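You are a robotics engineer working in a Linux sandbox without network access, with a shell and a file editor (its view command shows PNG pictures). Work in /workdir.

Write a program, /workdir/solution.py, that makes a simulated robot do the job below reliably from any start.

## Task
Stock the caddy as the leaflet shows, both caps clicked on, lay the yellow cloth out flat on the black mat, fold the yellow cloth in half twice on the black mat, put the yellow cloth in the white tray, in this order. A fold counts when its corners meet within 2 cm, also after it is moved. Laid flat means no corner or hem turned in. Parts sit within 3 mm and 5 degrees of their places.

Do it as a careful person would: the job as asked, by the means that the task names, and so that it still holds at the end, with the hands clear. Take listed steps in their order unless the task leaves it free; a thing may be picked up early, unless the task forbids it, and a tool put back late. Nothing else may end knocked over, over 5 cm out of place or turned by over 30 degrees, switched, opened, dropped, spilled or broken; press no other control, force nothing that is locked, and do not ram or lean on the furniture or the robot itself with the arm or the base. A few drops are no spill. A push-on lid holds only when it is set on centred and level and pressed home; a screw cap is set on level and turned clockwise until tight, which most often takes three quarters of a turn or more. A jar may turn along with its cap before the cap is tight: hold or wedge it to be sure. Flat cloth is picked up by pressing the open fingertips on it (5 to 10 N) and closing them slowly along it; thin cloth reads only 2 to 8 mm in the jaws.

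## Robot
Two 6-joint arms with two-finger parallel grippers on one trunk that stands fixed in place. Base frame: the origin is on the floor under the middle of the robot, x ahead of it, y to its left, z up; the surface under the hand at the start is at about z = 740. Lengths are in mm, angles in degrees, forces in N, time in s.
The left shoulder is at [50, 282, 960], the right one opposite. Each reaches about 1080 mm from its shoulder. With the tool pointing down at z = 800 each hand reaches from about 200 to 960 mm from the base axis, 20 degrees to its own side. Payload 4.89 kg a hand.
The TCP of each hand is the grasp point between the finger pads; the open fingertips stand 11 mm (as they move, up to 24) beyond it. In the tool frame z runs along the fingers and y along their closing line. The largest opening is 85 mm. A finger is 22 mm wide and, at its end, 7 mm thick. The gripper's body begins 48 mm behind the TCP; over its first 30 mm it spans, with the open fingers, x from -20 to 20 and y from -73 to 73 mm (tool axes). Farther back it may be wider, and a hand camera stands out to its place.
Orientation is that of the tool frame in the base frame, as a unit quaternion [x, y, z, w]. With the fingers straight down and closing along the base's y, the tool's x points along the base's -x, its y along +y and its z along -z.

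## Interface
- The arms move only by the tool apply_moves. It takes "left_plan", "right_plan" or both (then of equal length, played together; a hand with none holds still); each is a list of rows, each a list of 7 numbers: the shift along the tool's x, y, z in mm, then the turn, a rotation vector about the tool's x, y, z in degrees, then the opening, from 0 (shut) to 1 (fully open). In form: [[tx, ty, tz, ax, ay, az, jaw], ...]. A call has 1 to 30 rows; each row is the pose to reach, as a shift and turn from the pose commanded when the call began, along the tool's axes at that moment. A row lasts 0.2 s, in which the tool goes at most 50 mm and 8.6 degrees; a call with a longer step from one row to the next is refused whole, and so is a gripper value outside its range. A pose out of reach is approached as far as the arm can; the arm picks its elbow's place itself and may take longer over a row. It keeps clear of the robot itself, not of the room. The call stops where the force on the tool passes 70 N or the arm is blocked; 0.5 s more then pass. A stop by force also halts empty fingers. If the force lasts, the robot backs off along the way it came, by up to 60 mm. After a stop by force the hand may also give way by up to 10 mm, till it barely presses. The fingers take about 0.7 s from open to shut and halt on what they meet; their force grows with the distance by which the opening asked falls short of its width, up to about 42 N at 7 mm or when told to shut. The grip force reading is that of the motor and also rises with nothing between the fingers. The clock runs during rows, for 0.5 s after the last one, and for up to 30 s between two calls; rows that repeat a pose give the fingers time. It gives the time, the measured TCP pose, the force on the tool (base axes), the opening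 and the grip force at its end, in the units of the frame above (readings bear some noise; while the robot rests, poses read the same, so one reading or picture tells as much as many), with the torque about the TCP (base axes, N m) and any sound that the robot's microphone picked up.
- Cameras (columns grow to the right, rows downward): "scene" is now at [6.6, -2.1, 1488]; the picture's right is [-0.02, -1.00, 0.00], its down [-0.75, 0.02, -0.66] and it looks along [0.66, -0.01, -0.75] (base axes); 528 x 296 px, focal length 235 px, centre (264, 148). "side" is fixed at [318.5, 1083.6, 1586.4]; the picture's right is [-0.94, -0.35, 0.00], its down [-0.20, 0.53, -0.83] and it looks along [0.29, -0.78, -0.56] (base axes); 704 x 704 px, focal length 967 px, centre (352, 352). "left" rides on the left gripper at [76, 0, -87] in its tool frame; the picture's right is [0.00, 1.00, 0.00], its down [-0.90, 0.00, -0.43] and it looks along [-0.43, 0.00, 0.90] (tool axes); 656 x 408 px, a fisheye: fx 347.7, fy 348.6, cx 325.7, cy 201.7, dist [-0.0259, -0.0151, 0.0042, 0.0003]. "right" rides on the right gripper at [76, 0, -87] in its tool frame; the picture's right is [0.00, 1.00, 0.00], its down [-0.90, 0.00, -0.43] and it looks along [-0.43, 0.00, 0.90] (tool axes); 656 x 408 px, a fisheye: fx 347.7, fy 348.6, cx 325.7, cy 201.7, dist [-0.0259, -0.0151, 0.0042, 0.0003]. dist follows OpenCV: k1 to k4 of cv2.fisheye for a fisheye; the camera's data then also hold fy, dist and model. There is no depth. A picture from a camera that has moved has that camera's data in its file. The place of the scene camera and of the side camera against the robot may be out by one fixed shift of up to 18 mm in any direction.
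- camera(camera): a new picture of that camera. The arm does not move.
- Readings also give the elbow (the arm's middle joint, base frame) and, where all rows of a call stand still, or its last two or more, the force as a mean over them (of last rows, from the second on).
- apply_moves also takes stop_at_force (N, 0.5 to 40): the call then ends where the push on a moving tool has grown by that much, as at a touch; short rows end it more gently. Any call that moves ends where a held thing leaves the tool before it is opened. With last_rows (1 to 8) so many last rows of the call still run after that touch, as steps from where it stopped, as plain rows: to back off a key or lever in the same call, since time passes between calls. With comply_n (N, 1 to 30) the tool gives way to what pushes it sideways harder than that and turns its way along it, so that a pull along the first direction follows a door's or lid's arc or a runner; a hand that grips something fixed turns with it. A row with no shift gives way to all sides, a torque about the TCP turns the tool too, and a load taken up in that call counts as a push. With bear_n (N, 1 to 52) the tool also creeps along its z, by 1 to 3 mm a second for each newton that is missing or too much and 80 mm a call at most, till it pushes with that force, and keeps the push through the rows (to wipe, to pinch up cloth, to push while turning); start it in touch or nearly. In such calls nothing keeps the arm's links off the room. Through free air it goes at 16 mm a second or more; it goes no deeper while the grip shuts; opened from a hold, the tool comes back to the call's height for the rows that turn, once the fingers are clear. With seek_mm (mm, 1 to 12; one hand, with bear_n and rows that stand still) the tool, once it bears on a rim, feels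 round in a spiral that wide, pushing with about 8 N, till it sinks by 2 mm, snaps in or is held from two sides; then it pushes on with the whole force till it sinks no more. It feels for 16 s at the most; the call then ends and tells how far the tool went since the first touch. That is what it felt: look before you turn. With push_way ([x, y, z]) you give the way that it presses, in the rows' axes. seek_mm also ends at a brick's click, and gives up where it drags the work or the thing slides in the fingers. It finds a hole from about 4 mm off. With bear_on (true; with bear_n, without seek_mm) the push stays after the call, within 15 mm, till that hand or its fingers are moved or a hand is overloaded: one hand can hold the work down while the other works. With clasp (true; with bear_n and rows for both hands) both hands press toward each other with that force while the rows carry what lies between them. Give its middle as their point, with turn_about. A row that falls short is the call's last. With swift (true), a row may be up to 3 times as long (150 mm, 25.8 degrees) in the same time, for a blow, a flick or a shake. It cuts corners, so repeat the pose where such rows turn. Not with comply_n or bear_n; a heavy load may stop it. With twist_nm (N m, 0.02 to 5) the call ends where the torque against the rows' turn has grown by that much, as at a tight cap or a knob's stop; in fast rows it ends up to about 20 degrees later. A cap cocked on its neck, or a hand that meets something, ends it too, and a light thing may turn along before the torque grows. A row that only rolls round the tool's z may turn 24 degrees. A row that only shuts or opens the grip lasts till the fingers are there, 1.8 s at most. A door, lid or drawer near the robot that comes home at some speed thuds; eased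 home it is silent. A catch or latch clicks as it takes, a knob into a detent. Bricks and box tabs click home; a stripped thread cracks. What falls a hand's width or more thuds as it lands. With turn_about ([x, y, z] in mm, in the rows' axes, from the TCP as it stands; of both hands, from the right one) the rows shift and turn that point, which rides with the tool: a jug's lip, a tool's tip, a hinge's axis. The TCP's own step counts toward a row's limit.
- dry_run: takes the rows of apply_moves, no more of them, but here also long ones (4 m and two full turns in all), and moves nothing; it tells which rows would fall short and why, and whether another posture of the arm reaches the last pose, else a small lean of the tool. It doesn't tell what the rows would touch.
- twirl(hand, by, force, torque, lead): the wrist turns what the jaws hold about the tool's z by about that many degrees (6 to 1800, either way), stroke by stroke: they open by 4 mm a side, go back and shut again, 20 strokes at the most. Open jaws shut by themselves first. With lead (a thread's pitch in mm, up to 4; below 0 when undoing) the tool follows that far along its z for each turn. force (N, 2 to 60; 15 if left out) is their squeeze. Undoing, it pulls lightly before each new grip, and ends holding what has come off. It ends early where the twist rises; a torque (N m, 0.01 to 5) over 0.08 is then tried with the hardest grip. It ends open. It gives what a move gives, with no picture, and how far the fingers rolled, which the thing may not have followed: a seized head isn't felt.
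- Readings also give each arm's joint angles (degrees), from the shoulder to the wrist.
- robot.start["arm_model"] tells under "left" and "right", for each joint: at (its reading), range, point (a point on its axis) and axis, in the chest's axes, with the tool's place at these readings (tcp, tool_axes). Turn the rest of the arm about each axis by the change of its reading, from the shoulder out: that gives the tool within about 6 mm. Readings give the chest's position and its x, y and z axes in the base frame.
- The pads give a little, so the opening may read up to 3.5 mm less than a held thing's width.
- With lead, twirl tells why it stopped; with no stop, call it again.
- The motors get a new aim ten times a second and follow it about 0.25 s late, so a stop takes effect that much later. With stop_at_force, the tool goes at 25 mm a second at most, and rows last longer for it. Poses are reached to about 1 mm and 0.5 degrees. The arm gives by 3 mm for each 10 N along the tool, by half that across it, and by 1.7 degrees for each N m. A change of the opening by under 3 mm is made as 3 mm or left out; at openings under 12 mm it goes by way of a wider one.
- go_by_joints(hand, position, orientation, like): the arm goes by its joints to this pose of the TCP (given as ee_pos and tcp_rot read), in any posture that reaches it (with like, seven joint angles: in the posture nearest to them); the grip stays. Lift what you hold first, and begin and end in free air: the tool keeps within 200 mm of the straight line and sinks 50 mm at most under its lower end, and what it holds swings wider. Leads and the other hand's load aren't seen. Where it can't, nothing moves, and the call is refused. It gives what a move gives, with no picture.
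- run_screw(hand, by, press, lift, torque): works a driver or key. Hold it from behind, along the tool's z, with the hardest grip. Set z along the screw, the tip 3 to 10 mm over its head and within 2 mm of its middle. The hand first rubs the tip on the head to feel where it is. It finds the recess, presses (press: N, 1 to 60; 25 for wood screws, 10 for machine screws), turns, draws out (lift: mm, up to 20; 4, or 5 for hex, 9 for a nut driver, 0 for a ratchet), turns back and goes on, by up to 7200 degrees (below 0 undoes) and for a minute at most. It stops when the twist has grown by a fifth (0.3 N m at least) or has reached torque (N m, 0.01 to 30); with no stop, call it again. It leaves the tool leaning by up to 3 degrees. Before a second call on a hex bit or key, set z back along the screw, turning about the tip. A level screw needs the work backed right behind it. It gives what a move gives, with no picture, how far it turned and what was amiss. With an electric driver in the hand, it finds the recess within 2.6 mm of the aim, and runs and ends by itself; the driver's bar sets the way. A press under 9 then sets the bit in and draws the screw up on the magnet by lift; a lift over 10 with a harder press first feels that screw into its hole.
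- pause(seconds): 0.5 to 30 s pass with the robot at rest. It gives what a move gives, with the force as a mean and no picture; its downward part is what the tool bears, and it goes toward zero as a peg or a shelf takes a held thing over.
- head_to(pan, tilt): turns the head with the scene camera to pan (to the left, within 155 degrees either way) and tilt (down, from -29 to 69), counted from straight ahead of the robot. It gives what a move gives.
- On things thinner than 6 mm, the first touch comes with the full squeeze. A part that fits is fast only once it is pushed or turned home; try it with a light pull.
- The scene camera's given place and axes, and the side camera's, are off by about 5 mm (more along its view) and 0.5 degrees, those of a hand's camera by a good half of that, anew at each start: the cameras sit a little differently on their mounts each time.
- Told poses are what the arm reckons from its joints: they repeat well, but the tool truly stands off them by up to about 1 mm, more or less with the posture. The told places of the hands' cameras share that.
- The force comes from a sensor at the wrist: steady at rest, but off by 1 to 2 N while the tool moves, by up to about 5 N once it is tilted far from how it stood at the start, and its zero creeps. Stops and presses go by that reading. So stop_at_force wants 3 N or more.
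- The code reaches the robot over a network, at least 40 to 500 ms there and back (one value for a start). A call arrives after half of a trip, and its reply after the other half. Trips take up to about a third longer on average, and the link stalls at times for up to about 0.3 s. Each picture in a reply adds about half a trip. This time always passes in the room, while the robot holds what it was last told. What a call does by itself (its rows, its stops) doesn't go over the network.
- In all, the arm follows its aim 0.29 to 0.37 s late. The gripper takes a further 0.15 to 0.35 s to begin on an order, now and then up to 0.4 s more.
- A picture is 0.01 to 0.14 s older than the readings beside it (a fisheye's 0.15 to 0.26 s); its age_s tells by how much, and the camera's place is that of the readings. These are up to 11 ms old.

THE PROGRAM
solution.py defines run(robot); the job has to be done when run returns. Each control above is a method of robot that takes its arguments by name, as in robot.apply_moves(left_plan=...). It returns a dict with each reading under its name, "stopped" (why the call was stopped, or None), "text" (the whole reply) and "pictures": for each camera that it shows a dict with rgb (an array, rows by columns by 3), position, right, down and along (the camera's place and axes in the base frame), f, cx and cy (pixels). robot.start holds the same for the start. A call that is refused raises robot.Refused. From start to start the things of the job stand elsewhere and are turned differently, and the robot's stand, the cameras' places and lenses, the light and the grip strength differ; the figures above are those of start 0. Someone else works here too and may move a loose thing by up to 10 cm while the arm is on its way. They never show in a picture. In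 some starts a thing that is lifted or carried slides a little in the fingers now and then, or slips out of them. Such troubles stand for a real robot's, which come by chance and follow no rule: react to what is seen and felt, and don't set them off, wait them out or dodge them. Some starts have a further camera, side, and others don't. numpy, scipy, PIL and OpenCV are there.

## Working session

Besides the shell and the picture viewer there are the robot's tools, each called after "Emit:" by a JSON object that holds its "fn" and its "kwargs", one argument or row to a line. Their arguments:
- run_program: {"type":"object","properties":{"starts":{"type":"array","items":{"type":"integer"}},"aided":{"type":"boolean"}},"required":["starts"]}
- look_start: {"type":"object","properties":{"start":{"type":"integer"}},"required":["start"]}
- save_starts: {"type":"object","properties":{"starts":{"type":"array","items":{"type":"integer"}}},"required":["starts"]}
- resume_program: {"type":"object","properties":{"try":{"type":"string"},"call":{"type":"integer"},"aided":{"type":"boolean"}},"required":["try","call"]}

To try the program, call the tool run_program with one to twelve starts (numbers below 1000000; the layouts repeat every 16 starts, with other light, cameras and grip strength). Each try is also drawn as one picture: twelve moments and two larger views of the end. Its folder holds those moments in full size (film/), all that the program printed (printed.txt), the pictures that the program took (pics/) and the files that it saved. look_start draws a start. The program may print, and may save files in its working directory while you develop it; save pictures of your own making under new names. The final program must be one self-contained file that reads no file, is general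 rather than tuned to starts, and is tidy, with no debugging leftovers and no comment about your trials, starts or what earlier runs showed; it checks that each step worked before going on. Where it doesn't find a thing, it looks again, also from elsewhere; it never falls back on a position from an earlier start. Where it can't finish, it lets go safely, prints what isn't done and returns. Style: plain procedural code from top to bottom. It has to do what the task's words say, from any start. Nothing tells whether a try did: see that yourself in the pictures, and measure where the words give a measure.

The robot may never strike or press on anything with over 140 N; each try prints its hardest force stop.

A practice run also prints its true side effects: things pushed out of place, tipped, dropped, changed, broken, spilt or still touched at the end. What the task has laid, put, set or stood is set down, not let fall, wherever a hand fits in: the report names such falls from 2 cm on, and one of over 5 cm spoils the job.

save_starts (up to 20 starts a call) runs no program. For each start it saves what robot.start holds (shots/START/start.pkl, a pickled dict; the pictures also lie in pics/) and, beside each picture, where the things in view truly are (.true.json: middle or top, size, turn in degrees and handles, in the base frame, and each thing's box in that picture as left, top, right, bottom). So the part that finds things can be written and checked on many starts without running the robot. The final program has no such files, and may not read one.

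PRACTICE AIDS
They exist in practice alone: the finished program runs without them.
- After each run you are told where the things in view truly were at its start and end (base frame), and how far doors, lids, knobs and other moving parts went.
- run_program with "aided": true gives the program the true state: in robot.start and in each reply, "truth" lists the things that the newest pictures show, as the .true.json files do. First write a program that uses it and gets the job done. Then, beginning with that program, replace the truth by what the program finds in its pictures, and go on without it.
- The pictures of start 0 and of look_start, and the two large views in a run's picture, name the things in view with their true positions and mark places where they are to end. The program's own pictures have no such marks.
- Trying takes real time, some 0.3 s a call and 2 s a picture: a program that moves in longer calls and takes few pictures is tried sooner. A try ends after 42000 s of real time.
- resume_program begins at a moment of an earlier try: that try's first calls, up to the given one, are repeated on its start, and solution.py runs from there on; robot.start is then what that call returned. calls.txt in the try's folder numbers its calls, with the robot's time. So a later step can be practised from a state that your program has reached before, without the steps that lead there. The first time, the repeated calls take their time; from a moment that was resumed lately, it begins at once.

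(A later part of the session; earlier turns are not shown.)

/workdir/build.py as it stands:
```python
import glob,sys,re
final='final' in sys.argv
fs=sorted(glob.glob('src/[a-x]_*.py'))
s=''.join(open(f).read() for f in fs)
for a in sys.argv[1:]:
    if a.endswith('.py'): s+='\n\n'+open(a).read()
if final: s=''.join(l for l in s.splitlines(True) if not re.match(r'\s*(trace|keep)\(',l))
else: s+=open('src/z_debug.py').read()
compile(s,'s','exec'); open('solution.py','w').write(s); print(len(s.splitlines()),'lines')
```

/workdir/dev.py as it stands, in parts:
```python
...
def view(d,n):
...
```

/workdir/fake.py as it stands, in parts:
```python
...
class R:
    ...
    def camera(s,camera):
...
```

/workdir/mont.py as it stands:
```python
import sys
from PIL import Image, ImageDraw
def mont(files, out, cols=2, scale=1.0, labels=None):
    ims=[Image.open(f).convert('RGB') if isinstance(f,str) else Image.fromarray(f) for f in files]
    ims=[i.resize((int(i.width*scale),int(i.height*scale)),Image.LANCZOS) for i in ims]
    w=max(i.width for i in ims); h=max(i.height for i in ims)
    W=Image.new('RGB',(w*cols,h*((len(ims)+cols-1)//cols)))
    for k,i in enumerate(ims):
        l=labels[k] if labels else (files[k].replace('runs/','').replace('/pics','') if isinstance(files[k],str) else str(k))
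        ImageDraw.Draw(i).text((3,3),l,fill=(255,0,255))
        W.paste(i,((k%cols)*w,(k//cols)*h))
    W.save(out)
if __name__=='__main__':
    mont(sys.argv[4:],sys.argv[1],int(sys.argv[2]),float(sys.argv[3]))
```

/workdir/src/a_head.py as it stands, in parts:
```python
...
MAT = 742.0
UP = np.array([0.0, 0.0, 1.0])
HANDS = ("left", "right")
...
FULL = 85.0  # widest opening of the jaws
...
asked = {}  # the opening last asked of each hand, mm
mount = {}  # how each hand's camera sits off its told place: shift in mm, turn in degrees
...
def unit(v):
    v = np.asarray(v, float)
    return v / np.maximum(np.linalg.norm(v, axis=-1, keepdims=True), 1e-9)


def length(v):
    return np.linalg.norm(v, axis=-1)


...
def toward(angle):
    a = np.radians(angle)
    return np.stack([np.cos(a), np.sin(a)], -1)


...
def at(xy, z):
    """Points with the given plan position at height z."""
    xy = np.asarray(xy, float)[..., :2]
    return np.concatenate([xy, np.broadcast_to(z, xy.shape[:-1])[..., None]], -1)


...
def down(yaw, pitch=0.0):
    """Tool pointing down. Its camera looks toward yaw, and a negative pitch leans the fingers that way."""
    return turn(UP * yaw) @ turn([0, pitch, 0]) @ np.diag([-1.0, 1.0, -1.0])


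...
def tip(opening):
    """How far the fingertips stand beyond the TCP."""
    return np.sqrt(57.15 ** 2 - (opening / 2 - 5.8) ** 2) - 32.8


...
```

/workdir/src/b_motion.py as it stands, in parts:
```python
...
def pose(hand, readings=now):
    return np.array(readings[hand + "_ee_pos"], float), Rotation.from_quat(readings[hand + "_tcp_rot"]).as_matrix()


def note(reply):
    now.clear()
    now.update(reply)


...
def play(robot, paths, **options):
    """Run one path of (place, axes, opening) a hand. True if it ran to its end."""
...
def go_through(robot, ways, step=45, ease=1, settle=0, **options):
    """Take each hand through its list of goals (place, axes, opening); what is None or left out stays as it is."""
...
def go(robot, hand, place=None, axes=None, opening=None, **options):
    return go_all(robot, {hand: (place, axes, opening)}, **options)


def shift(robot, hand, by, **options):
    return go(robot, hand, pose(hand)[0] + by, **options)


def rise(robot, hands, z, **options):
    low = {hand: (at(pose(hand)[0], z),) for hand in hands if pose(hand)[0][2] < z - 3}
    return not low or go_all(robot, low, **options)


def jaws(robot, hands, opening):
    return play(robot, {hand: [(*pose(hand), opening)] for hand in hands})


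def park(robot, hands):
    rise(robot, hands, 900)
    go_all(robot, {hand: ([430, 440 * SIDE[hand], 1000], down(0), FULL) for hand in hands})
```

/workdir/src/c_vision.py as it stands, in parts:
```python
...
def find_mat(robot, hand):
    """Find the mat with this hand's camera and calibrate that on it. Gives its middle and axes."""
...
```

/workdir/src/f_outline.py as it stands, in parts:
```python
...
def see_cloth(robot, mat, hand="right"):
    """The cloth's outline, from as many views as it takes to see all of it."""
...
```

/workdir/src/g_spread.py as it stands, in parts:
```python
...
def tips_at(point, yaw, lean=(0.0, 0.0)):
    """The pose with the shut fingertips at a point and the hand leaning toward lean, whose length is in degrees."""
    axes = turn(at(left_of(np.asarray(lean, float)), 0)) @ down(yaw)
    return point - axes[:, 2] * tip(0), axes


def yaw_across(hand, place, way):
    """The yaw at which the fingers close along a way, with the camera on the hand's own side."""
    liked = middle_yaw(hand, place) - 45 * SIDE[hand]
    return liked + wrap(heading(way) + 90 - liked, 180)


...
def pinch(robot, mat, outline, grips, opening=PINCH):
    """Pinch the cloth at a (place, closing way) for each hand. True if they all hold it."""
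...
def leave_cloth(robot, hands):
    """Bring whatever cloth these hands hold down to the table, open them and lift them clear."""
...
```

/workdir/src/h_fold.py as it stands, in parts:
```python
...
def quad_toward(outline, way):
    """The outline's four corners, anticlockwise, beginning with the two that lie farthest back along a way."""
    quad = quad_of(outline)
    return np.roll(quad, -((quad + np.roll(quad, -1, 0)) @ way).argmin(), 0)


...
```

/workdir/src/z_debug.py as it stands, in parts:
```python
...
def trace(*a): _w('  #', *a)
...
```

View /workdir/v/a.png

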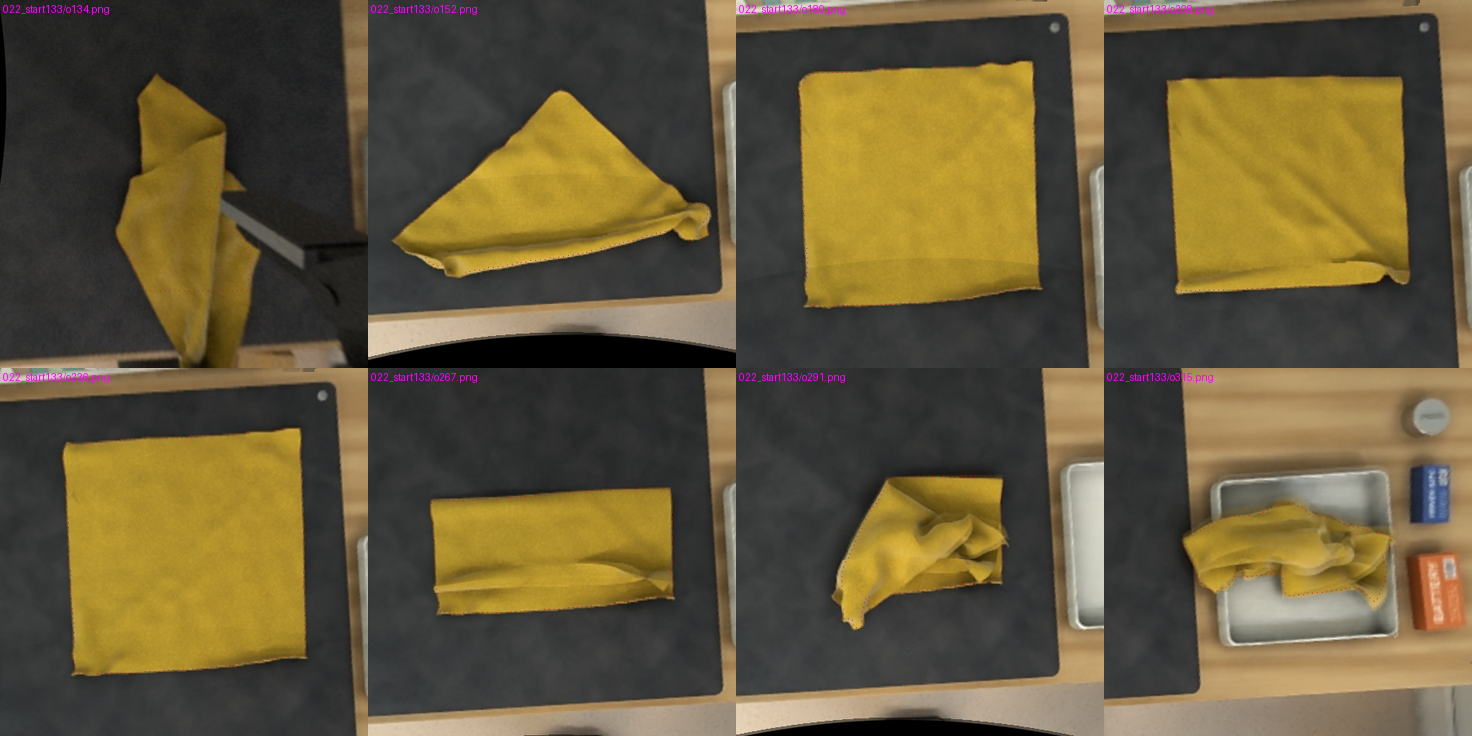

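```bash
cd /workdir && cat > crop.py <<'E'
from dev import *
d=sys.argv[1]; ims=[];lab=[]
for a in sys.argv[3:]:
    dd,n=(a.split(':') if ':' in a else (d,a))
    v=view(dd,int(n)); im=v['rgb'][90:350,150:500].astype(float); ims.append(np.uint8(np.clip((im/255)**.7*270,0,255))); lab.append(a)
mont(ims,'v/a.png',int(sys.argv[2]),1.1,lab)
E
python3 crop.py 022_start133 4 189 194 197 200 190 195 198 201 217 222 225 228 245 253 256 259 && echo ok
```

```text
ok
```

View /workdir/v/a.png

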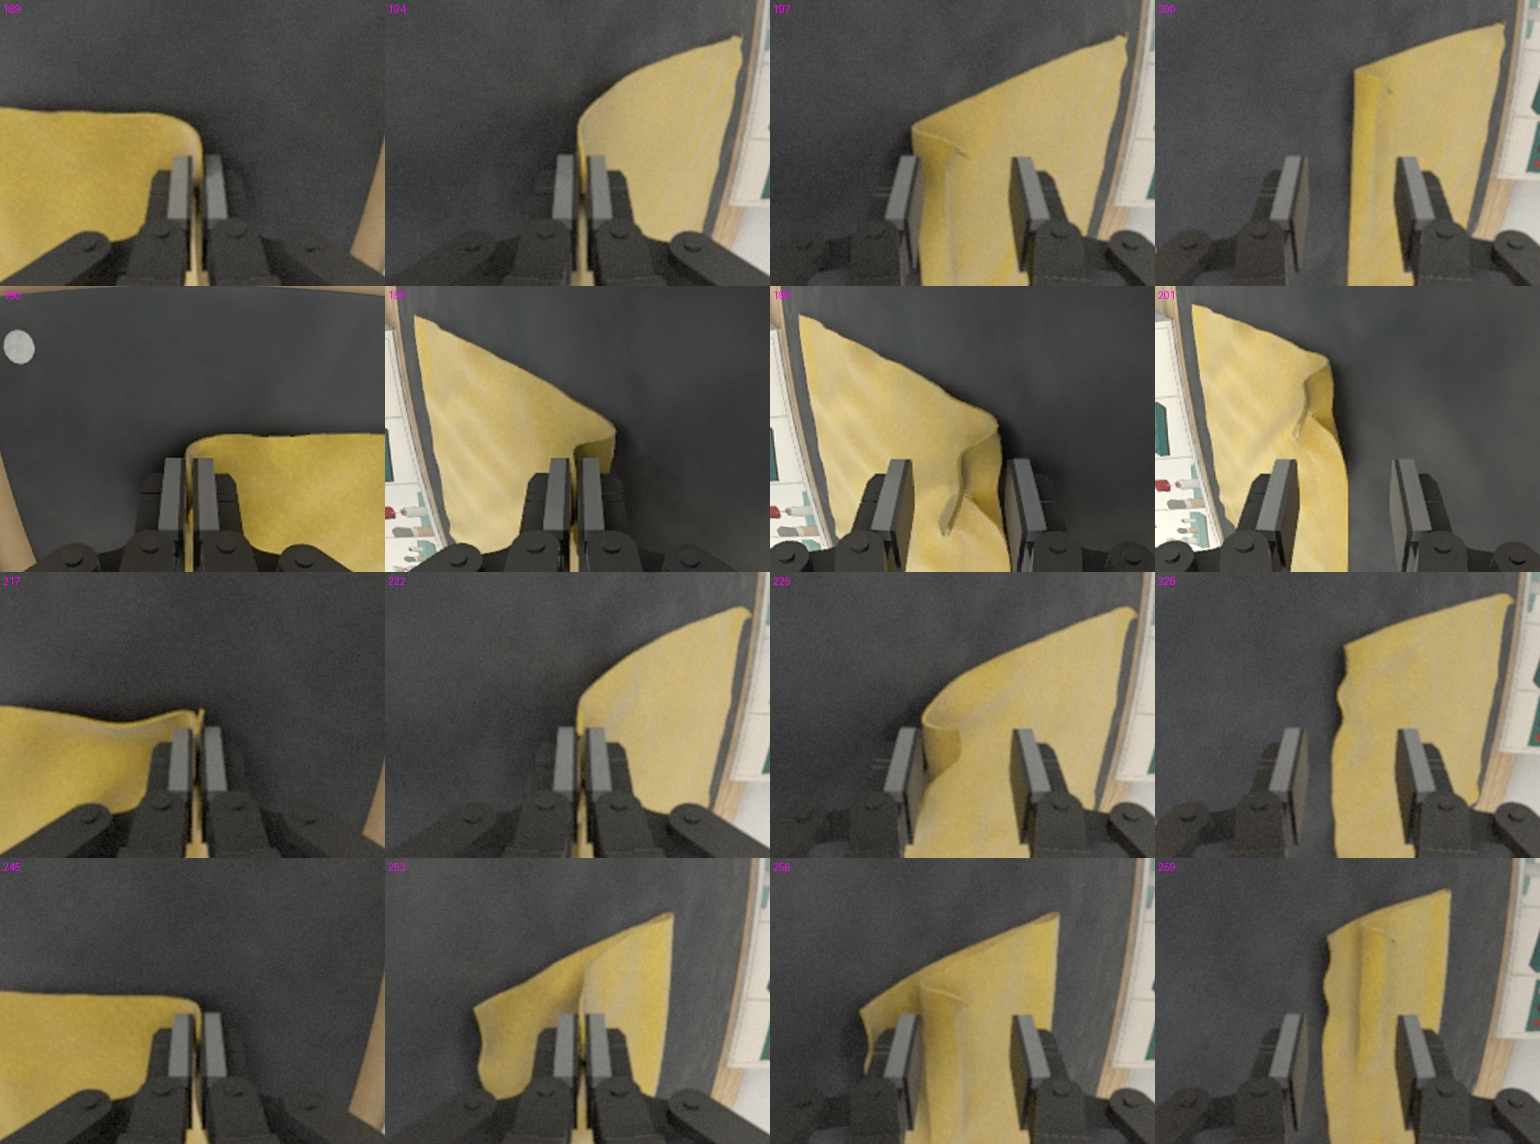

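```bash
cd /workdir && cat > x_mid.py <<'E'
def truth(robot, hand="right", cam=None):
    r = robot.camera(camera=cam or hand)
    T = {t["name"]: t for t in r["truth"]}
    return np.array(T["yellow cloth"]["own_corners"]) if "yellow cloth" in T else None

def gaps(c):
    return [round(float(length(c[i] - c[j]))) for i in range(4) for j in range(i)]

def run(robot):
    note(robot.start)
    for hand in HANDS:
        asked[hand], mount[hand] = FULL, np.zeros(6)
    park(robot, HANDS)
    mat = find_mat(robot, "right")
    outline = see_cloth(robot, mat)
    far_right, far_left, near_left, near_right = quad_toward(outline, -mat[1][:2, 0])
    across, way = unit(far_left + near_left - far_right - near_right), unit(near_left + near_right - far_left - far_right)
    grips = {"left": ((far_left + near_left) / 2 - 25 * across, way), "right": ((far_right + near_right) / 2 + 25 * across, way)}
    pinch(robot, mat, None, grips)
    def path(grips, stations, way):
        return {h: [tips_at(at(g[0] + way * s, MAT + z), yaw_across(h, *g), way * lean) for s, z, lean in stations] for h, g in grips.items()}
    go_through(robot, path(grips, [(0, 150, 0), (-80, 160, 0)], way), step=25, ease=3, settle=2)
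    truth(robot); truth(robot, cam="side")
    go_through(robot, path(grips, [(-70, 135, 10), (40, 40, 45), (100, 16, 45)], way), step=25, ease=2)
    trace(gaps(truth(robot))); truth(robot, cam="side")
    jaws(robot, HANDS, 22)
    trace(gaps(truth(robot)))
    go_through(robot, {hand: [(pose(hand)[0] + at(way * out, up),) for out, up in ((30, 10), (50, 50))] for hand in HANDS}, step=15)
    leave_cloth(robot, HANDS)
    park(robot, ["left"])
    outline = see_cloth(robot, mat)
    trace(gaps(truth(robot, cam="side")))
    far_right, far_left, near_left, near_right = quad_toward(outline, -mat[1][:2, 0])
    way = -unit(far_left + near_left - far_right - near_right)
    grips = {"right": (0.4 * (far_right + far_left) / 2 + 0.6 * (near_left + near_right) / 2, way)}
    pinch(robot, mat, None, grips, 50)
    go_through(robot, path(grips, [(0, 150, 0), (-70, 160, 0)], way), step=25, ease=3, settle=2)
    truth(robot); truth(robot, cam="side")
    go_through(robot, path(grips, [(-60, 135, 10), (50, 40, 45), (110, 18, 45)], way), step=25, ease=2)
    trace(gaps(truth(robot))); truth(robot, cam="side")
    jaws(robot, ["right"], 26)
    trace(gaps(truth(robot)))
    go_through(robot, {hand: [(pose(hand)[0] + at(way * out, up),) for out, up in ((30, 10), (50, 50))] for hand in ["right"]}, step=15)
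    leave_cloth(robot, ["right"])
    outline = see_cloth(robot, mat)
    trace(gaps(truth(robot, cam="side")))
E
python3 build.py x_mid.py
```

```text
1530 lines
```

Emit:
{"fn": "resume_program", "kwargs": {
  "try": "012_start0",
  "call": 115,
  "aided": true
}}

```text
start 0: the program ran to its end; ended at 288 s after 64 calls; force stops 0; side effects: none; picture: runs/023_start0/film.png
truly, at the start (base frame, mm): cleaning caddy middle [786.0, 333.0, 756.0], turned 168.0 degrees; screen spray middle [548.0, 345.0, 792.0], turned -125.0 degrees; dusting brush middle [615.0, 269.0, 787.0], turned -102.0 degrees; swab tube middle [493.0, 355.0, 773.0], turned 165.0 degrees; spray cap middle [620.0, 320.0, 754.0], turned 44.0 degrees; swab tube top middle [571.0, 399.0, 750.0], turned -161.0 degrees; yellow cloth middle [924.0, -416.0, 759.0], its own corners [[915.0, -433.0, 741.0], [1016.0, -378.0, 741.0], [949.0, -463.0, 773.0], [812.0, -466.0, 741.0]], 23% lying open; black mat top [683.0, -21.0, 742.0], turned -91.0 degrees; white tray top [604.0, -384.0, 744.0], turned -91.0 degrees; white tray middle [604.0, -384.0, 752.0], turned -91.0 degrees; bit packet middle [669.0, -566.0, 748.0], turned -5.0 degrees; pick tin middle [764.0, -568.0, 748.0], turned -91.0 degrees; battery packet middle [549.0, -563.0, 748.0], turned 2.0 degrees; teal kit box inner wall middle [641.0, -689.0, 741.0], turned to -0.0 degrees (shut 90.0, open 0.0); teal kit box wall top middle [640.0, -718.0, 741.0], turned to -0.0 degrees (shut 90.0, open 0.0); teal kit box front wall middle [640.0, -747.0, 741.0], turned to -0.0 degrees (shut 90.0, open 0.0)
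truly, at the end (base frame, mm): cleaning caddy middle [786.0, 333.0, 756.0], turned 168.0 degrees; screen spray middle [548.0, 345.0, 792.0], turned -125.0 degrees; dusting brush middle [615.0, 269.0, 787.0], turned -102.0 degrees; swab tube middle [493.0, 355.0, 773.0], turned 165.0 degrees; spray cap middle [620.0, 320.0, 754.0], turned 44.0 degrees; swab tube top middle [571.0, 399.0, 750.0], turned -161.0 degrees; yellow cloth middle [669.0, -73.0, 756.0], its own corners [[665.0, 52.0, 743.0], [646.0, -76.0, 753.0], [742.0, -34.0, 754.0], [749.0, -32.0, 772.0]], 30% lying open; black mat top [683.0, -21.0, 742.0], turned -91.0 degrees; white tray top [604.0, -384.0, 744.0], turned -91.0 degrees; leaflet middle [1033.0, 67.0, 873.0], turned -91.0 degrees
truly, parts that move: teal kit box inner wall turns from 90 (shut) to 0 (open) degrees: -0 at the start, -0 to -0 on the way, -0 at the end; teal kit box wall top turns from 90 (shut) to 0 (open) degrees: -0 at the start, -0 to -0 on the way, -0 at the end; teal kit box front wall turns from 90 (shut) to 0 (open) degrees: -0 at the start, -0 to -0 on the way, -0 at the end; teal kit box left front ear turns from 90 (shut) to 0 (open) degrees: -0 at the start, -0 to -0 on the way, -0 at the end; teal kit box right front ear turns from 90 (shut) to 0 (open) degrees: -0 at the start, -0 to -0 on the way, -0 at the end
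```

```bash
cd /workdir && cat > lg.sh <<'E'
#!/bin/bash
# lg.sh dir from to [pattern]
awk -v a=$2 -v b=$3 '/^[0-9]/{n=$1} n>=a&&n<=b' runs/$1/log.txt | grep -E "${4:-yellow|#|jaws|left the|real}" | sed -E "s/\('(cleaning|screen|dusting|swab|spray|battery|bit|pick|leaflet|black|teal)[^)]*\) ?//g; s/\('yellow cloth', //; s/, /,/g; s/\.[0-9]([],])/\1/g" | cut -c1-150
E
chmod +x lg.sh; ./lg.sh 023_start0 12 99; python3 - <<'E'
import glob,cv2,numpy as np
from mont import mont
d='runs/023_start0/'
ims=[cv2.imread(f)[...,::-1] for f in sorted(glob.glob(d+'o*.png'))]
ims+=[cv2.resize(cv2.imread(f)[180:480,150:450,::-1],(460,460)) for f in sorted(glob.glob(d+'pics/*side.png'))[-6:]]
mont(ims,'v/a.png',5,.65)
E
```

```text
  # outline 2 True 1.01 [-119.19 -172.86] [184.05 131.82]
21 pinch/jaws 1 t221 29s l [714,79,768] F[1,0,6] w2.0 g41 r [719,-165,768] F[1,0,8] w2.5 g12  
23 CAM left pinch [[584,107,743],[602,-175,743],[850,-192,743],[840,99,743]],0.89,766.0) 
26 CAM right truth [[777,107,770],[802,-177,783],[795,-194,774],[786,93,773]],0.09,918.0)
27 CAM side truth [[777,107,770],[800,-177,782],[792,-194,775],[786,93,773]],0.09,918.0)
29 CAM right truth [[744,109,743],[733,-176,749],[746,-193,743],[744,100,745]],0,769.0)
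  # [285,302,22,9,276,293]
31 jaws 1 t233 8s l [598,78,774] F[1,-2,0] w22.0 g0 r [601,-167,775] F[1,0,0] w22.5 g0  
32 CAM right truth [[744,109,743],[733,-175,749],[746,-193,743],[744,100,745]],0.51,760.0)
  # [284,302,23,9,275,293]
34 leave_cloth/jaws 1 t237 1s l [547,78,823] F[1,-2,-1] w50.0 g0 r [551,-168,824] F[2,0,-1] w50.5 g0  
38 CAM right see_cloth [[744,109,743],[733,-175,749],[746,-193,743],[744,100,745]],0.51,755.0)
  # outline 2 True 0.51 [ -85.23 -175.38] [ 71.87 130.21]
  # [284,302,23,9,275,293]
46 pinch/jaws 1 t265 22s r [663,-42,768] F[0,-1,12] w4.0 g4  
48 CAM right pinch [[740,107,743],[732,-170,749],[740,-180,747],[741,86,745]],0.47,771.0)
50 CAM right truth [[668,61,743],[647,-71,753],[727,7,761],[711,52,763]],0.17,915.0)
51 CAM side truth [[668,61,743],[647,-71,753],[727,7,761],[711,53,763]],0.17,915.0)
53 CAM right truth [[666,51,743],[646,-77,753],[741,-35,755],[749,-34,772]],0.29,779.0)
  # [130,115,104,122,113,19]
55 jaws 1 t277 6s r [666,-170,777] F[0,2,-2] w26.0 g0  
56 CAM right truth [[665,52,743],[646,-76,753],[742,-34,754],[749,-32,772]],0.29,778.0)
  # [130,116,105,122,114,19]
58 leave_cloth/jaws 1 t281 1s r [667,-221,827] F[0,2,-1] w50.0 g0  
61 CAM right see_cloth [[665,52,743],[646,-76,753],[742,-34,754],[749,-32,772]],0,778.0)
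  # outline 2 True 0.30 [ -96.81 -146.24] [75.73 69.58]
  # [130,116,105,122,114,19]
real time 261.10
```

View /workdir/v/a.png

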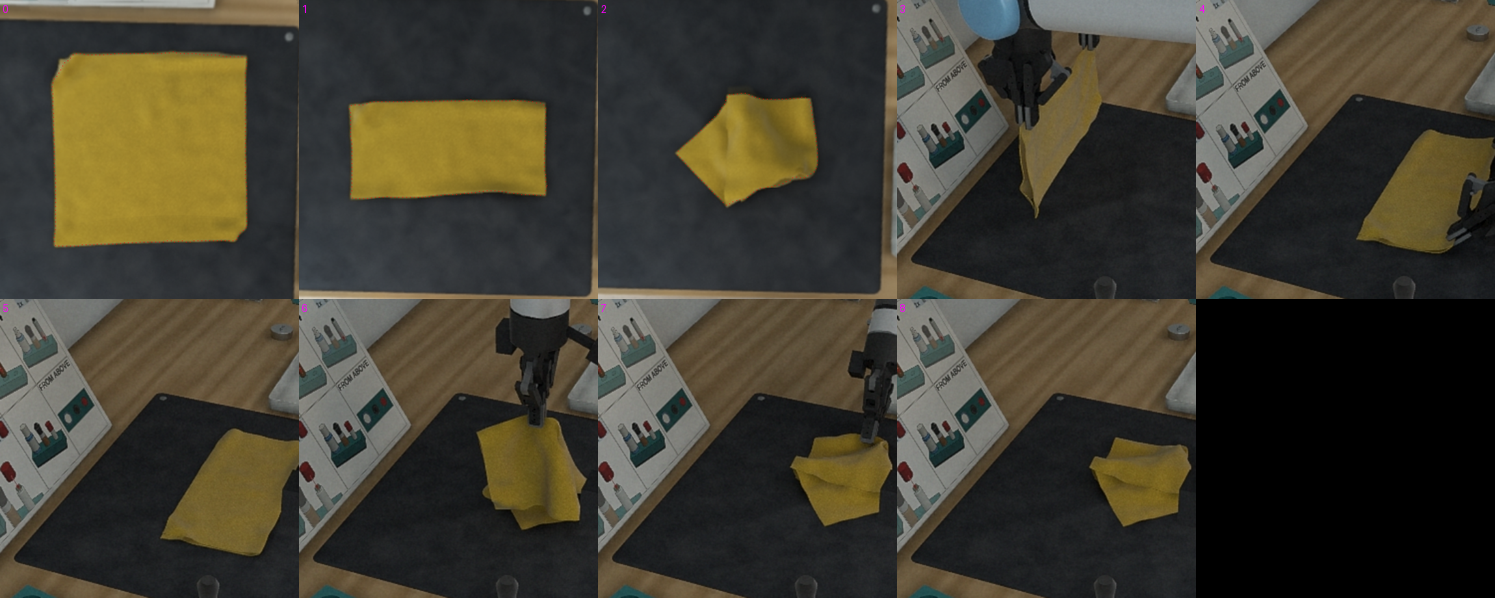

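```bash
cd /workdir && ./lg.sh 023_start0 41 52 "pinch|go_thr" | grep -v CAM; tail -28 runs/023_start0/calls.txt | head -5; cat > x_p2.py <<'E'
def truth(robot, hand="right", cam=None):
    r = robot.camera(camera=cam or hand)
    T = {t["name"]: t for t in r["truth"]}
    return np.array(T["yellow cloth"]["own_corners"]) if "yellow cloth" in T else None

def run(robot):
    note(robot.start)
    for hand in HANDS:
        asked[hand], mount[hand] = FULL, np.zeros(6)
    h = "right"
    # pinches near the free edge, seen end-on by the hand camera
    for y, opening, force, rows, inside in ((-40, 50, 5, 1, 16), (50, 50, 10, 1, 16), (-130, 50, 10, 10, 16)):
        c = truth(robot)
        place = np.array([744 - inside, y])
        rise(robot, [h], 850)
        go(robot, h, at(place, 850), down(178), opening)
        go(robot, h, at(place, MAT + tip(opening) + 8), step=15)
        play(robot, {h: [(*pose(h), opening)] * 8}, bear_n=force)
        if rows > 1:
            play(robot, {h: [(*pose(h), w) for w in np.r_[opening, opening, opening, opening, np.linspace(opening, 0, rows), 0, 0, 0]]}, bear_n=force)
        else:
            jaws(robot, [h], 0)
        truth(robot)
        shift(robot, h, 25 * UP, step=8, settle=2)
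        truth(robot)
        shift(robot, h, -20 * UP, step=8)
        jaws(robot, [h], 70)
        truth(robot)
E
python3 build.py x_p2.py
```

```text
42 pinch/go_through 5 t253 1s r [662,-43,890] F[0,0,0] w50.5 g0  
43 pinch/go_through 3 t255 1s r [662,-42,807] F[1,0,1] w50.5 g0  
44 pinch/go_through 8 t257 3s r [662,-43,767] F[0,0,0] w50.5 g0  
45 pinch 8 t260 8s r [663,-43,764] F[-1,-1,5] w50.8 g0  
46 pinch/jaws 1 t265 22s r [663,-42,768] F[0,-1,12] w4.0 g4  
47 pinch/go_through 3 t267 6s r [662,-43,773] F[0,0,0] w2.0 g42  
49 go_through 13 t271 15s r [660,27,925] F[0,0,-1] w2.0 g42  
52 go_through 12 t275 16s r [666,-170,777] F[0,2,-1] w2.0 g42  
152 247.7 s apply_moves
153 247.9 s camera
154 250.3 s apply_moves
155 250.5 s camera
156 251.3 s camera
1512 lines
```

```bash
cd /workdir && ls runs | tail -3 && tail -5 x_p2.py && grep -c "pinches near the free edge" solution.py
```

```text
022_start134
022_start135
023_start0
        shift(robot, h, 25 * UP, step=8, settle=2)
        truth(robot)
        shift(robot, h, -20 * UP, step=8)
        jaws(robot, [h], 70)
        truth(robot)
1
```

Emit:
{"fn": "resume_program", "kwargs": {
  "try": "023_start0",
  "call": 156,
  "aided": true
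}}

```text
start 0: the program ran to its end; ended at 313 s after 35 calls; force stops 0; side effects: polish cloth is still touched; picture: runs/024_start0/film.png
truly, at the start (base frame, mm): cleaning caddy middle [786.0, 333.0, 756.0], turned 168.0 degrees; screen spray middle [548.0, 345.0, 792.0], turned -125.0 degrees; dusting brush middle [615.0, 269.0, 787.0], turned -102.0 degrees; swab tube middle [493.0, 355.0, 773.0], turned 165.0 degrees; spray cap middle [620.0, 320.0, 754.0], turned 44.0 degrees; swab tube top middle [571.0, 399.0, 750.0], turned -161.0 degrees; yellow cloth middle [924.0, -416.0, 759.0], its own corners [[915.0, -433.0, 741.0], [1016.0, -378.0, 741.0], [949.0, -463.0, 773.0], [812.0, -466.0, 741.0]], 23% lying open; black mat top [683.0, -21.0, 742.0], turned -91.0 degrees; white tray top [604.0, -384.0, 744.0], turned -91.0 degrees; white tray middle [604.0, -384.0, 752.0], turned -91.0 degrees; bit packet middle [669.0, -566.0, 748.0], turned -5.0 degrees; pick tin middle [764.0, -568.0, 748.0], turned -91.0 degrees; battery packet middle [549.0, -563.0, 748.0], turned 2.0 degrees; teal kit box inner wall middle [641.0, -689.0, 741.0], turned to -0.0 degrees (shut 90.0, open 0.0); teal kit box wall top middle [640.0, -718.0, 741.0], turned to -0.0 degrees (shut 90.0, open 0.0); teal kit box front wall middle [640.0, -747.0, 741.0], turned to -0.0 degrees (shut 90.0, open 0.0)
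truly, at the end (base frame, mm): cleaning caddy middle [786.0, 333.0, 756.0], turned 168.0 degrees; screen spray middle [548.0, 345.0, 792.0], turned -125.0 degrees; dusting brush middle [615.0, 269.0, 787.0], turned -102.0 degrees; swab tube middle [493.0, 355.0, 773.0], turned 165.0 degrees; spray cap middle [620.0, 320.0, 754.0], turned 44.0 degrees; swab tube top middle [571.0, 399.0, 750.0], turned -161.0 degrees; yellow cloth middle [688.0, -46.0, 746.0], its own corners [[757.0, 99.0, 743.0], [744.0, -165.0, 746.0], [760.0, -180.0, 743.0], [766.0, 82.0, 745.0]], 49% lying open; black mat top [683.0, -21.0, 742.0], turned -91.0 degrees; white tray top [604.0, -384.0, 744.0], turned -91.0 degrees; white tray middle [604.0, -384.0, 752.0], turned -91.0 degrees; leaflet middle [1033.0, 67.0, 873.0], turned -91.0 degrees; pick tin middle [764.0, -568.0, 748.0], turned -91.0 degrees; bit packet middle [669.0, -566.0, 748.0], turned -5.0 degrees
truly, parts that move: teal kit box inner wall turns from 90 (shut) to 0 (open) degrees: -0 at the start, -0 to -0 on the way, -0 at the end; teal kit box wall top turns from 90 (shut) to 0 (open) degrees: -0 at the start, -0 to -0 on the way, -0 at the end; teal kit box front wall turns from 90 (shut) to 0 (open) degrees: -0 at the start, -0 to -0 on the way, -0 at the end; teal kit box right front ear turns from 90 (shut) to 0 (open) degrees: -0 at the start, -0 to -0 on the way, -0 at the end
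```

```bash
cd /workdir && ./lg.sh 024_start0 0 99 "jaws|shift|^[0-9]+  |CAM" | cut -c1-110; python3 crop.py 024_start0 3 $(grep CAM runs/024_start0/log.txt | awk 'NR%4!=1{print $1}') && echo ok
```

```text
1 CAM right truth [[744,109,743],[733,-175,749],[746,-193,743],[744,100,745]],0.51,755.0) 
4  8 t262 8s r [728,-40,765] F[0,-1,4] w50.8 g1  
5 jaws 1 t267 31s r [728,-40,768] F[-2,-2,10] w4.8 g12  
6 CAM right truth [[756,90,743],[748,-155,751],[760,-170,743],[760,70,743]],0.46,763.0) ('white tray',[604,-38
7 shift/go_through 6 t270 10s r [728,-40,788] F[1,0,-1] w4.8 g11  
8 CAM right truth [[757,88,743],[749,-152,751],[761,-166,743],[762,68,743]],0.46,779.0)
9 shift/go_through 3 t272 10s r [728,-40,769] F[0,0,1] w4.8 g11  
10 jaws 1 t274 8s r [728,-40,768] F[0,0,0] w70.8 g0  
11 CAM right truth [[755,92,743],[744,-164,751],[756,-179,743],[755,84,745]],0.48,768.0)
12 CAM right truth
16  8 t282 12s r [730,50,765] F[0,1,11] w50.8 g1  
17 jaws 1 t286 14s r [730,51,768] F[1,3,15] w10.5 g38  
18 CAM right truth [[756,79,743],[744,-166,751],[755,-181,743],[756,68,744]],0.46,759.0)
19 shift/go_through 6 t288 10s r [729,50,784] F[0,0,0] w10.5 g37  
20 CAM right truth [[756,78,743],[744,-166,751],[755,-181,743],[755,65,750]],0.46,775.0)
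21 shift/go_through 3 t290 6s r [729,50,768] F[-2,-1,9] w10.5 g37  
22 jaws 1 t292 9s r [729,50,768] F[0,0,0] w70.0 g0  
23 CAM right truth [[757,96,743],[744,-165,751],[755,-181,743],[765,76,745]],0.48,760.0)
24 CAM right truth
28  8 t300 10s r [728,-130,765] F[-4,0,11] w50.5 g2  
29  17 t306 24s r [729,-130,768] F[-1,-1,10] w10.0 g39  
30 CAM right truth [[757,99,743],[745,-147,744],[759,-159,753],[766,82,745]],0.45,763.0) 
31 shift/go_through 6 t309 8s r [728,-130,788] F[0,0,0] w9.5 g38  
32 CAM right truth [[757,99,743],[745,-144,753],[761,-151,743],[766,82,745]],0.45,782.0)
33 shift/go_through 3 t311 6s r [728,-130,769] F[-1,-1,4] w9.5 g38  
34 jaws 1 t312 6s r [728,-130,769] F[0,0,0] w70.0 g0  
35 CAM right truth [[757,99,743],[744,-165,746],[760,-180,743],[766,82,745]],0.49,759.0)
ok
```

View /workdir/v/a.png

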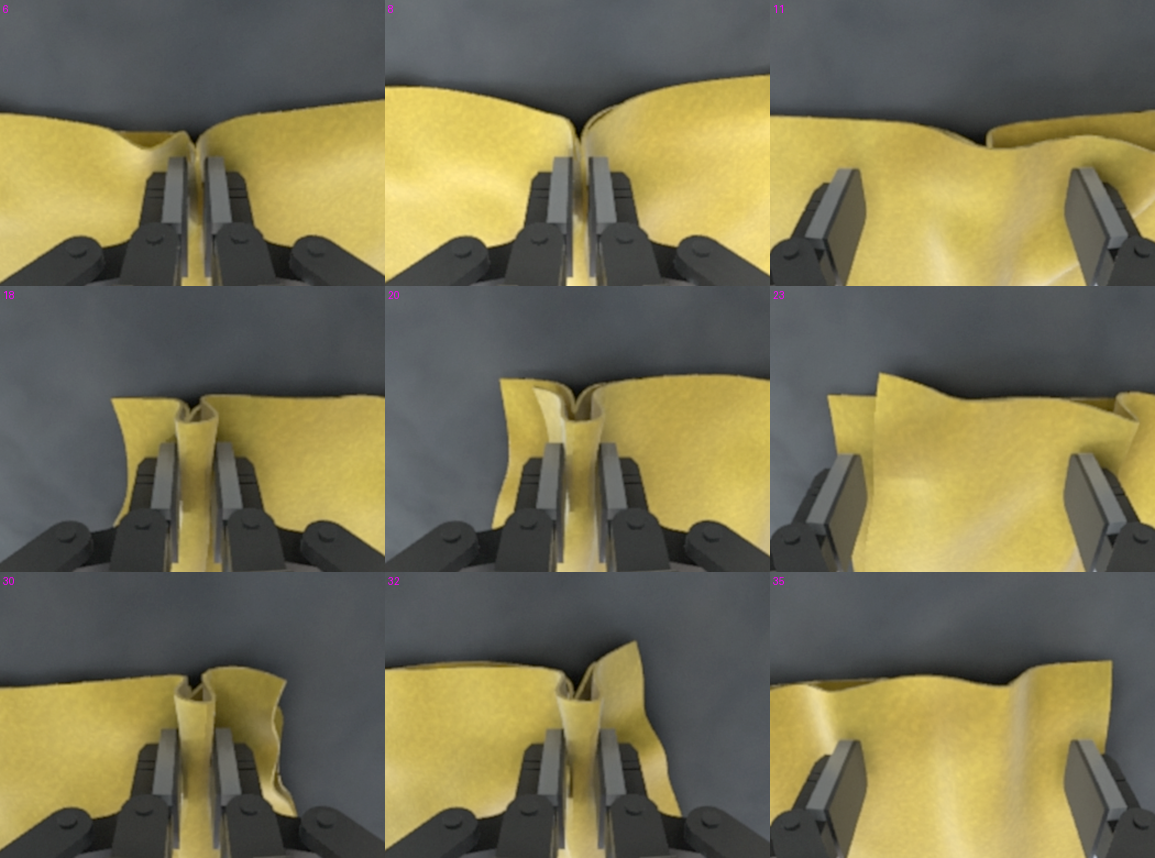

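```bash
cd /workdir && cat > x_p2.py <<'E'
def truth(robot, hand="right", cam=None):
    r = robot.camera(camera=cam or hand)
    T = {t["name"]: t for t in r["truth"]}
    return np.array(T["yellow cloth"]["own_corners"]) if "yellow cloth" in T else None

def gaps(c):
    return [round(float(length(c[i] - c[j]))) for i in range(4) for j in range(i)]

def run(robot):
    note(robot.start)
    for hand in HANDS:
        asked[hand], mount[hand] = FULL, np.zeros(6)
    h = "right"
    def grab(place, opening, force):
        rise(robot, [h], 850)
        go(robot, h, at(place, 850), down(-1), opening)
        go(robot, h, at(place, MAT + tip(opening) + 12), step=15)
        play(robot, {h: [(*pose(h), opening)] * 9}, bear_n=force)
        jaws(robot, [h], 0)
        shift(robot, h, 12 * UP, step=5, settle=1)
        truth(robot)
    place, way = np.array([680., -40.5]), toward(-91)
    grab(place, 50, 9)
    def path(stations):
        return {h: [tips_at(at(place + way * s, MAT + z), -1, way * lean) for s, z, lean in stations]}
    go_through(robot, path([(0, 150, 0), (-70, 155, 0)]), step=25, ease=3, settle=2)
    truth(robot, cam="side")
    go_through(robot, path([(-60, 130, 10), (40, 40, 40), (90, 20, 40)]), step=25, ease=2)
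    trace(gaps(truth(robot))); truth(robot, cam="side")
    jaws(robot, [h], 30)
    trace(gaps(truth(robot)))
    go_through(robot, {h: [(pose(h)[0] + at(way * out, up),) for out, up in ((30, 15), (50, 60))]}, step=15)
    go(robot, h, at(place + way * 60, 880), down(-1))
    trace(gaps(truth(robot))); truth(robot, cam="side")
    grab(place + way * 88, 60, 7)
    place = np.array([606., -384.])
    go_through(robot, path([(-270, 100, 0), (-300, 180, 0), (-55, 180, 0)]), step=25, ease=3, settle=2)
    trace(gaps(truth(robot, cam="side")))
    go_through(robot, path([(-60, 125, 10), (10, 55, 30), (55, 25, 30)]), step=15, ease=2)
    trace(gaps(truth(robot))); truth(robot, cam="side")
    jaws(robot, [h], 34)
    go_through(robot, {h: [(pose(h)[0] + at(way * out, up),) for out, up in ((20, 30), (30, 90))]}, step=15)
    go(robot, h, at(place, 880), down(-1))
    trace(gaps(truth(robot))); truth(robot, cam="side")
E
python3 build.py x_p2.py
cat > sv.py <<'E'
import glob,cv2,sys
from mont import mont
d='runs/%s/'%sys.argv[1]; ns,nr=int(sys.argv[2]),int(sys.argv[3])
ims=[cv2.resize(cv2.imread(f)[190:430,200:560,::-1],(480,320),interpolation=cv2.INTER_CUBIC) for f in sorted(glob.glob(d+'pics/*side.png'))[-ns:]] if ns else []
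ims+=[cv2.imread(f)[0:320,90:570,::-1] for f in sorted(glob.glob(d+'pics/*right.png'))[-nr:]]
import numpy as np
mont([np.uint8(np.clip((i/255)**.75*270,0,255)) for i in ims],'v/a.png',4,.75)
E
```

```text
1528 lines
```

Emit:
{"fn": "resume_program", "kwargs": {
  "try": "023_start0",
  "call": 156,
  "aided": true
}}

```text
start 0: the program ran to its end; ended at 310 s after 33 calls; force stops 0; side effects: none; picture: runs/025_start0/film.png
truly, at the start (base frame, mm): cleaning caddy middle [786.0, 333.0, 756.0], turned 168.0 degrees; screen spray middle [548.0, 345.0, 792.0], turned -125.0 degrees; dusting brush middle [615.0, 269.0, 787.0], turned -102.0 degrees; swab tube middle [493.0, 355.0, 773.0], turned 165.0 degrees; spray cap middle [620.0, 320.0, 754.0], turned 44.0 degrees; swab tube top middle [571.0, 399.0, 750.0], turned -161.0 degrees; yellow cloth middle [924.0, -416.0, 759.0], its own corners [[915.0, -433.0, 741.0], [1016.0, -378.0, 741.0], [949.0, -463.0, 773.0], [812.0, -466.0, 741.0]], 23% lying open; black mat top [683.0, -21.0, 742.0], turned -91.0 degrees; white tray top [604.0, -384.0, 744.0], turned -91.0 degrees; white tray middle [604.0, -384.0, 752.0], turned -91.0 degrees; bit packet middle [669.0, -566.0, 748.0], turned -5.0 degrees; pick tin middle [764.0, -568.0, 748.0], turned -91.0 degrees; battery packet middle [549.0, -563.0, 748.0], turned 2.0 degrees; teal kit box inner wall middle [641.0, -689.0, 741.0], turned to -0.0 degrees (shut 90.0, open 0.0); teal kit box wall top middle [640.0, -718.0, 741.0], turned to -0.0 degrees (shut 90.0, open 0.0); teal kit box front wall middle [640.0, -747.0, 741.0], turned to -0.0 degrees (shut 90.0, open 0.0)
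truly, at the end (base frame, mm): cleaning caddy middle [786.0, 333.0, 756.0], turned 168.0 degrees; screen spray middle [548.0, 345.0, 792.0], turned -125.0 degrees; dusting brush middle [615.0, 269.0, 787.0], turned -102.0 degrees; swab tube middle [493.0, 355.0, 773.0], turned 165.0 degrees; spray cap middle [620.0, 320.0, 754.0], turned 44.0 degrees; swab tube top middle [571.0, 399.0, 750.0], turned -161.0 degrees; yellow cloth middle [611.0, -405.0, 756.0], its own corners [[675.0, -337.0, 745.0], [658.0, -356.0, 747.0], [675.0, -344.0, 745.0], [675.0, -354.0, 758.0]], 24% lying open; black mat top [683.0, -21.0, 742.0], turned -91.0 degrees; white tray top [604.0, -384.0, 744.0], turned -91.0 degrees; white tray middle [604.0, -384.0, 752.0], turned -91.0 degrees; battery packet middle [549.0, -563.0, 748.0], turned 2.0 degrees; bit packet middle [669.0, -566.0, 748.0], turned -5.0 degrees; pick tin middle [764.0, -568.0, 748.0], turned -91.0 degrees; teal kit box inner wall middle [641.0, -689.0, 741.0], turned to -0.0 degrees (shut 90.0, open 0.0); teal kit box wall top middle [640.0, -718.0, 741.0], turned to -0.0 degrees (shut 90.0, open 0.0); teal kit box front wall middle [640.0, -747.0, 741.0], turned to -0.0 degrees (shut 90.0, open 0.0)
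truly, parts that move: teal kit box inner wall turns from 90 (shut) to 0 (open) degrees: -0 at the start, -0 to -0 on the way, -0 at the end; teal kit box wall top turns from 90 (shut) to 0 (open) degrees: -0 at the start, -0 to -0 on the way, -0 at the end; teal kit box front wall turns from 90 (shut) to 0 (open) degrees: -0 at the start, -0 to -0 on the way, -0 at the end; teal kit box left front ear turns from 90 (shut) to 0 (open) degrees: -0 at the start, -0 to -0 on the way, -0 at the end; teal kit box right side turns from 90 (shut) to 0 (open) degrees: 0 at the start, 0 to 0 on the way, 0 at the end; teal kit box left side turns from 90 (shut) to 0 (open) degrees: 0 at the start, 0 to 0 on the way, 0 at the end
```

```bash
cd /workdir && ./lg.sh 025_start0 0 99 "jaws|shift|yellow|#|real" | cut -c1-110; python3 sv.py 025_start0 6 7 && echo ok
```

```text
4 grab/jaws 1 t264 36s r [680,-40,768] F[0,-1,14] w6.5 g8  
5 shift/go_through 4 t266 9s r [679,-40,773] F[0,0,0] w3.2 g42  
6 CAM right grab/truth [[742,94,743],[734,-158,751],[745,-175,743],[742,75,745]],0.44,773.0) ('white tray',[60
8 CAM side truth [[742,50,760],[737,26,775],[741,40,766],[730,47,780]],0.08,915.0)
10 CAM right truth [[747,1,756],[748,-19,744],[764,-16,748],[751,-23,755]],0.25,794.0) 
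  # [23,25,17,24,12,16]
11 CAM side truth [[747,1,756],[748,-20,744],[764,-17,748],[750,-23,755]],0.25,794.0)
12 jaws 1 t276 7s r [677,-146,780] F[0,2,-1] w30.0 g0  
13 CAM right truth [[747,1,755],[748,-20,744],[764,-17,748],[751,-23,755]],0.27,769.0)
  # [24,26,17,24,12,16]
16 CAM right truth [[747,1,755],[748,-20,744],[764,-17,748],[751,-23,755]],0.27,767.0)
  # [24,26,17,24,12,16]
21 grab/jaws 1 t291 28s r [679,-126,769] F[1,7,16] w8.5 g29  
22 shift/go_through 4 t292 12s r [678,-129,772] F[0,0,0] w8.0 g28  
23 CAM right grab/truth [[743,-20,759],[745,-32,744],[761,-28,748],[746,-44,753]],0.23,779.0)
25 CAM side truth [[676,-309,821],[658,-338,824],[666,-331,806],[672,-310,844]],0,953.0)
  # [34,28,21,23,37,44]
27 CAM right truth [[674,-339,745],[657,-357,747],[675,-345,745],[674,-356,757]],0.22,792.0) 
  # [25,6,22,21,20,16]
29 jaws 1 t305 11s r [604,-450,787] F[0,1,-1] w33.5 g0  
32 CAM right truth [[675,-337,745],[658,-356,747],[675,-344,745],[675,-354,758]],0.24,775.0)
  # [26,7,21,21,20,16]
real time 258.85
ok
```

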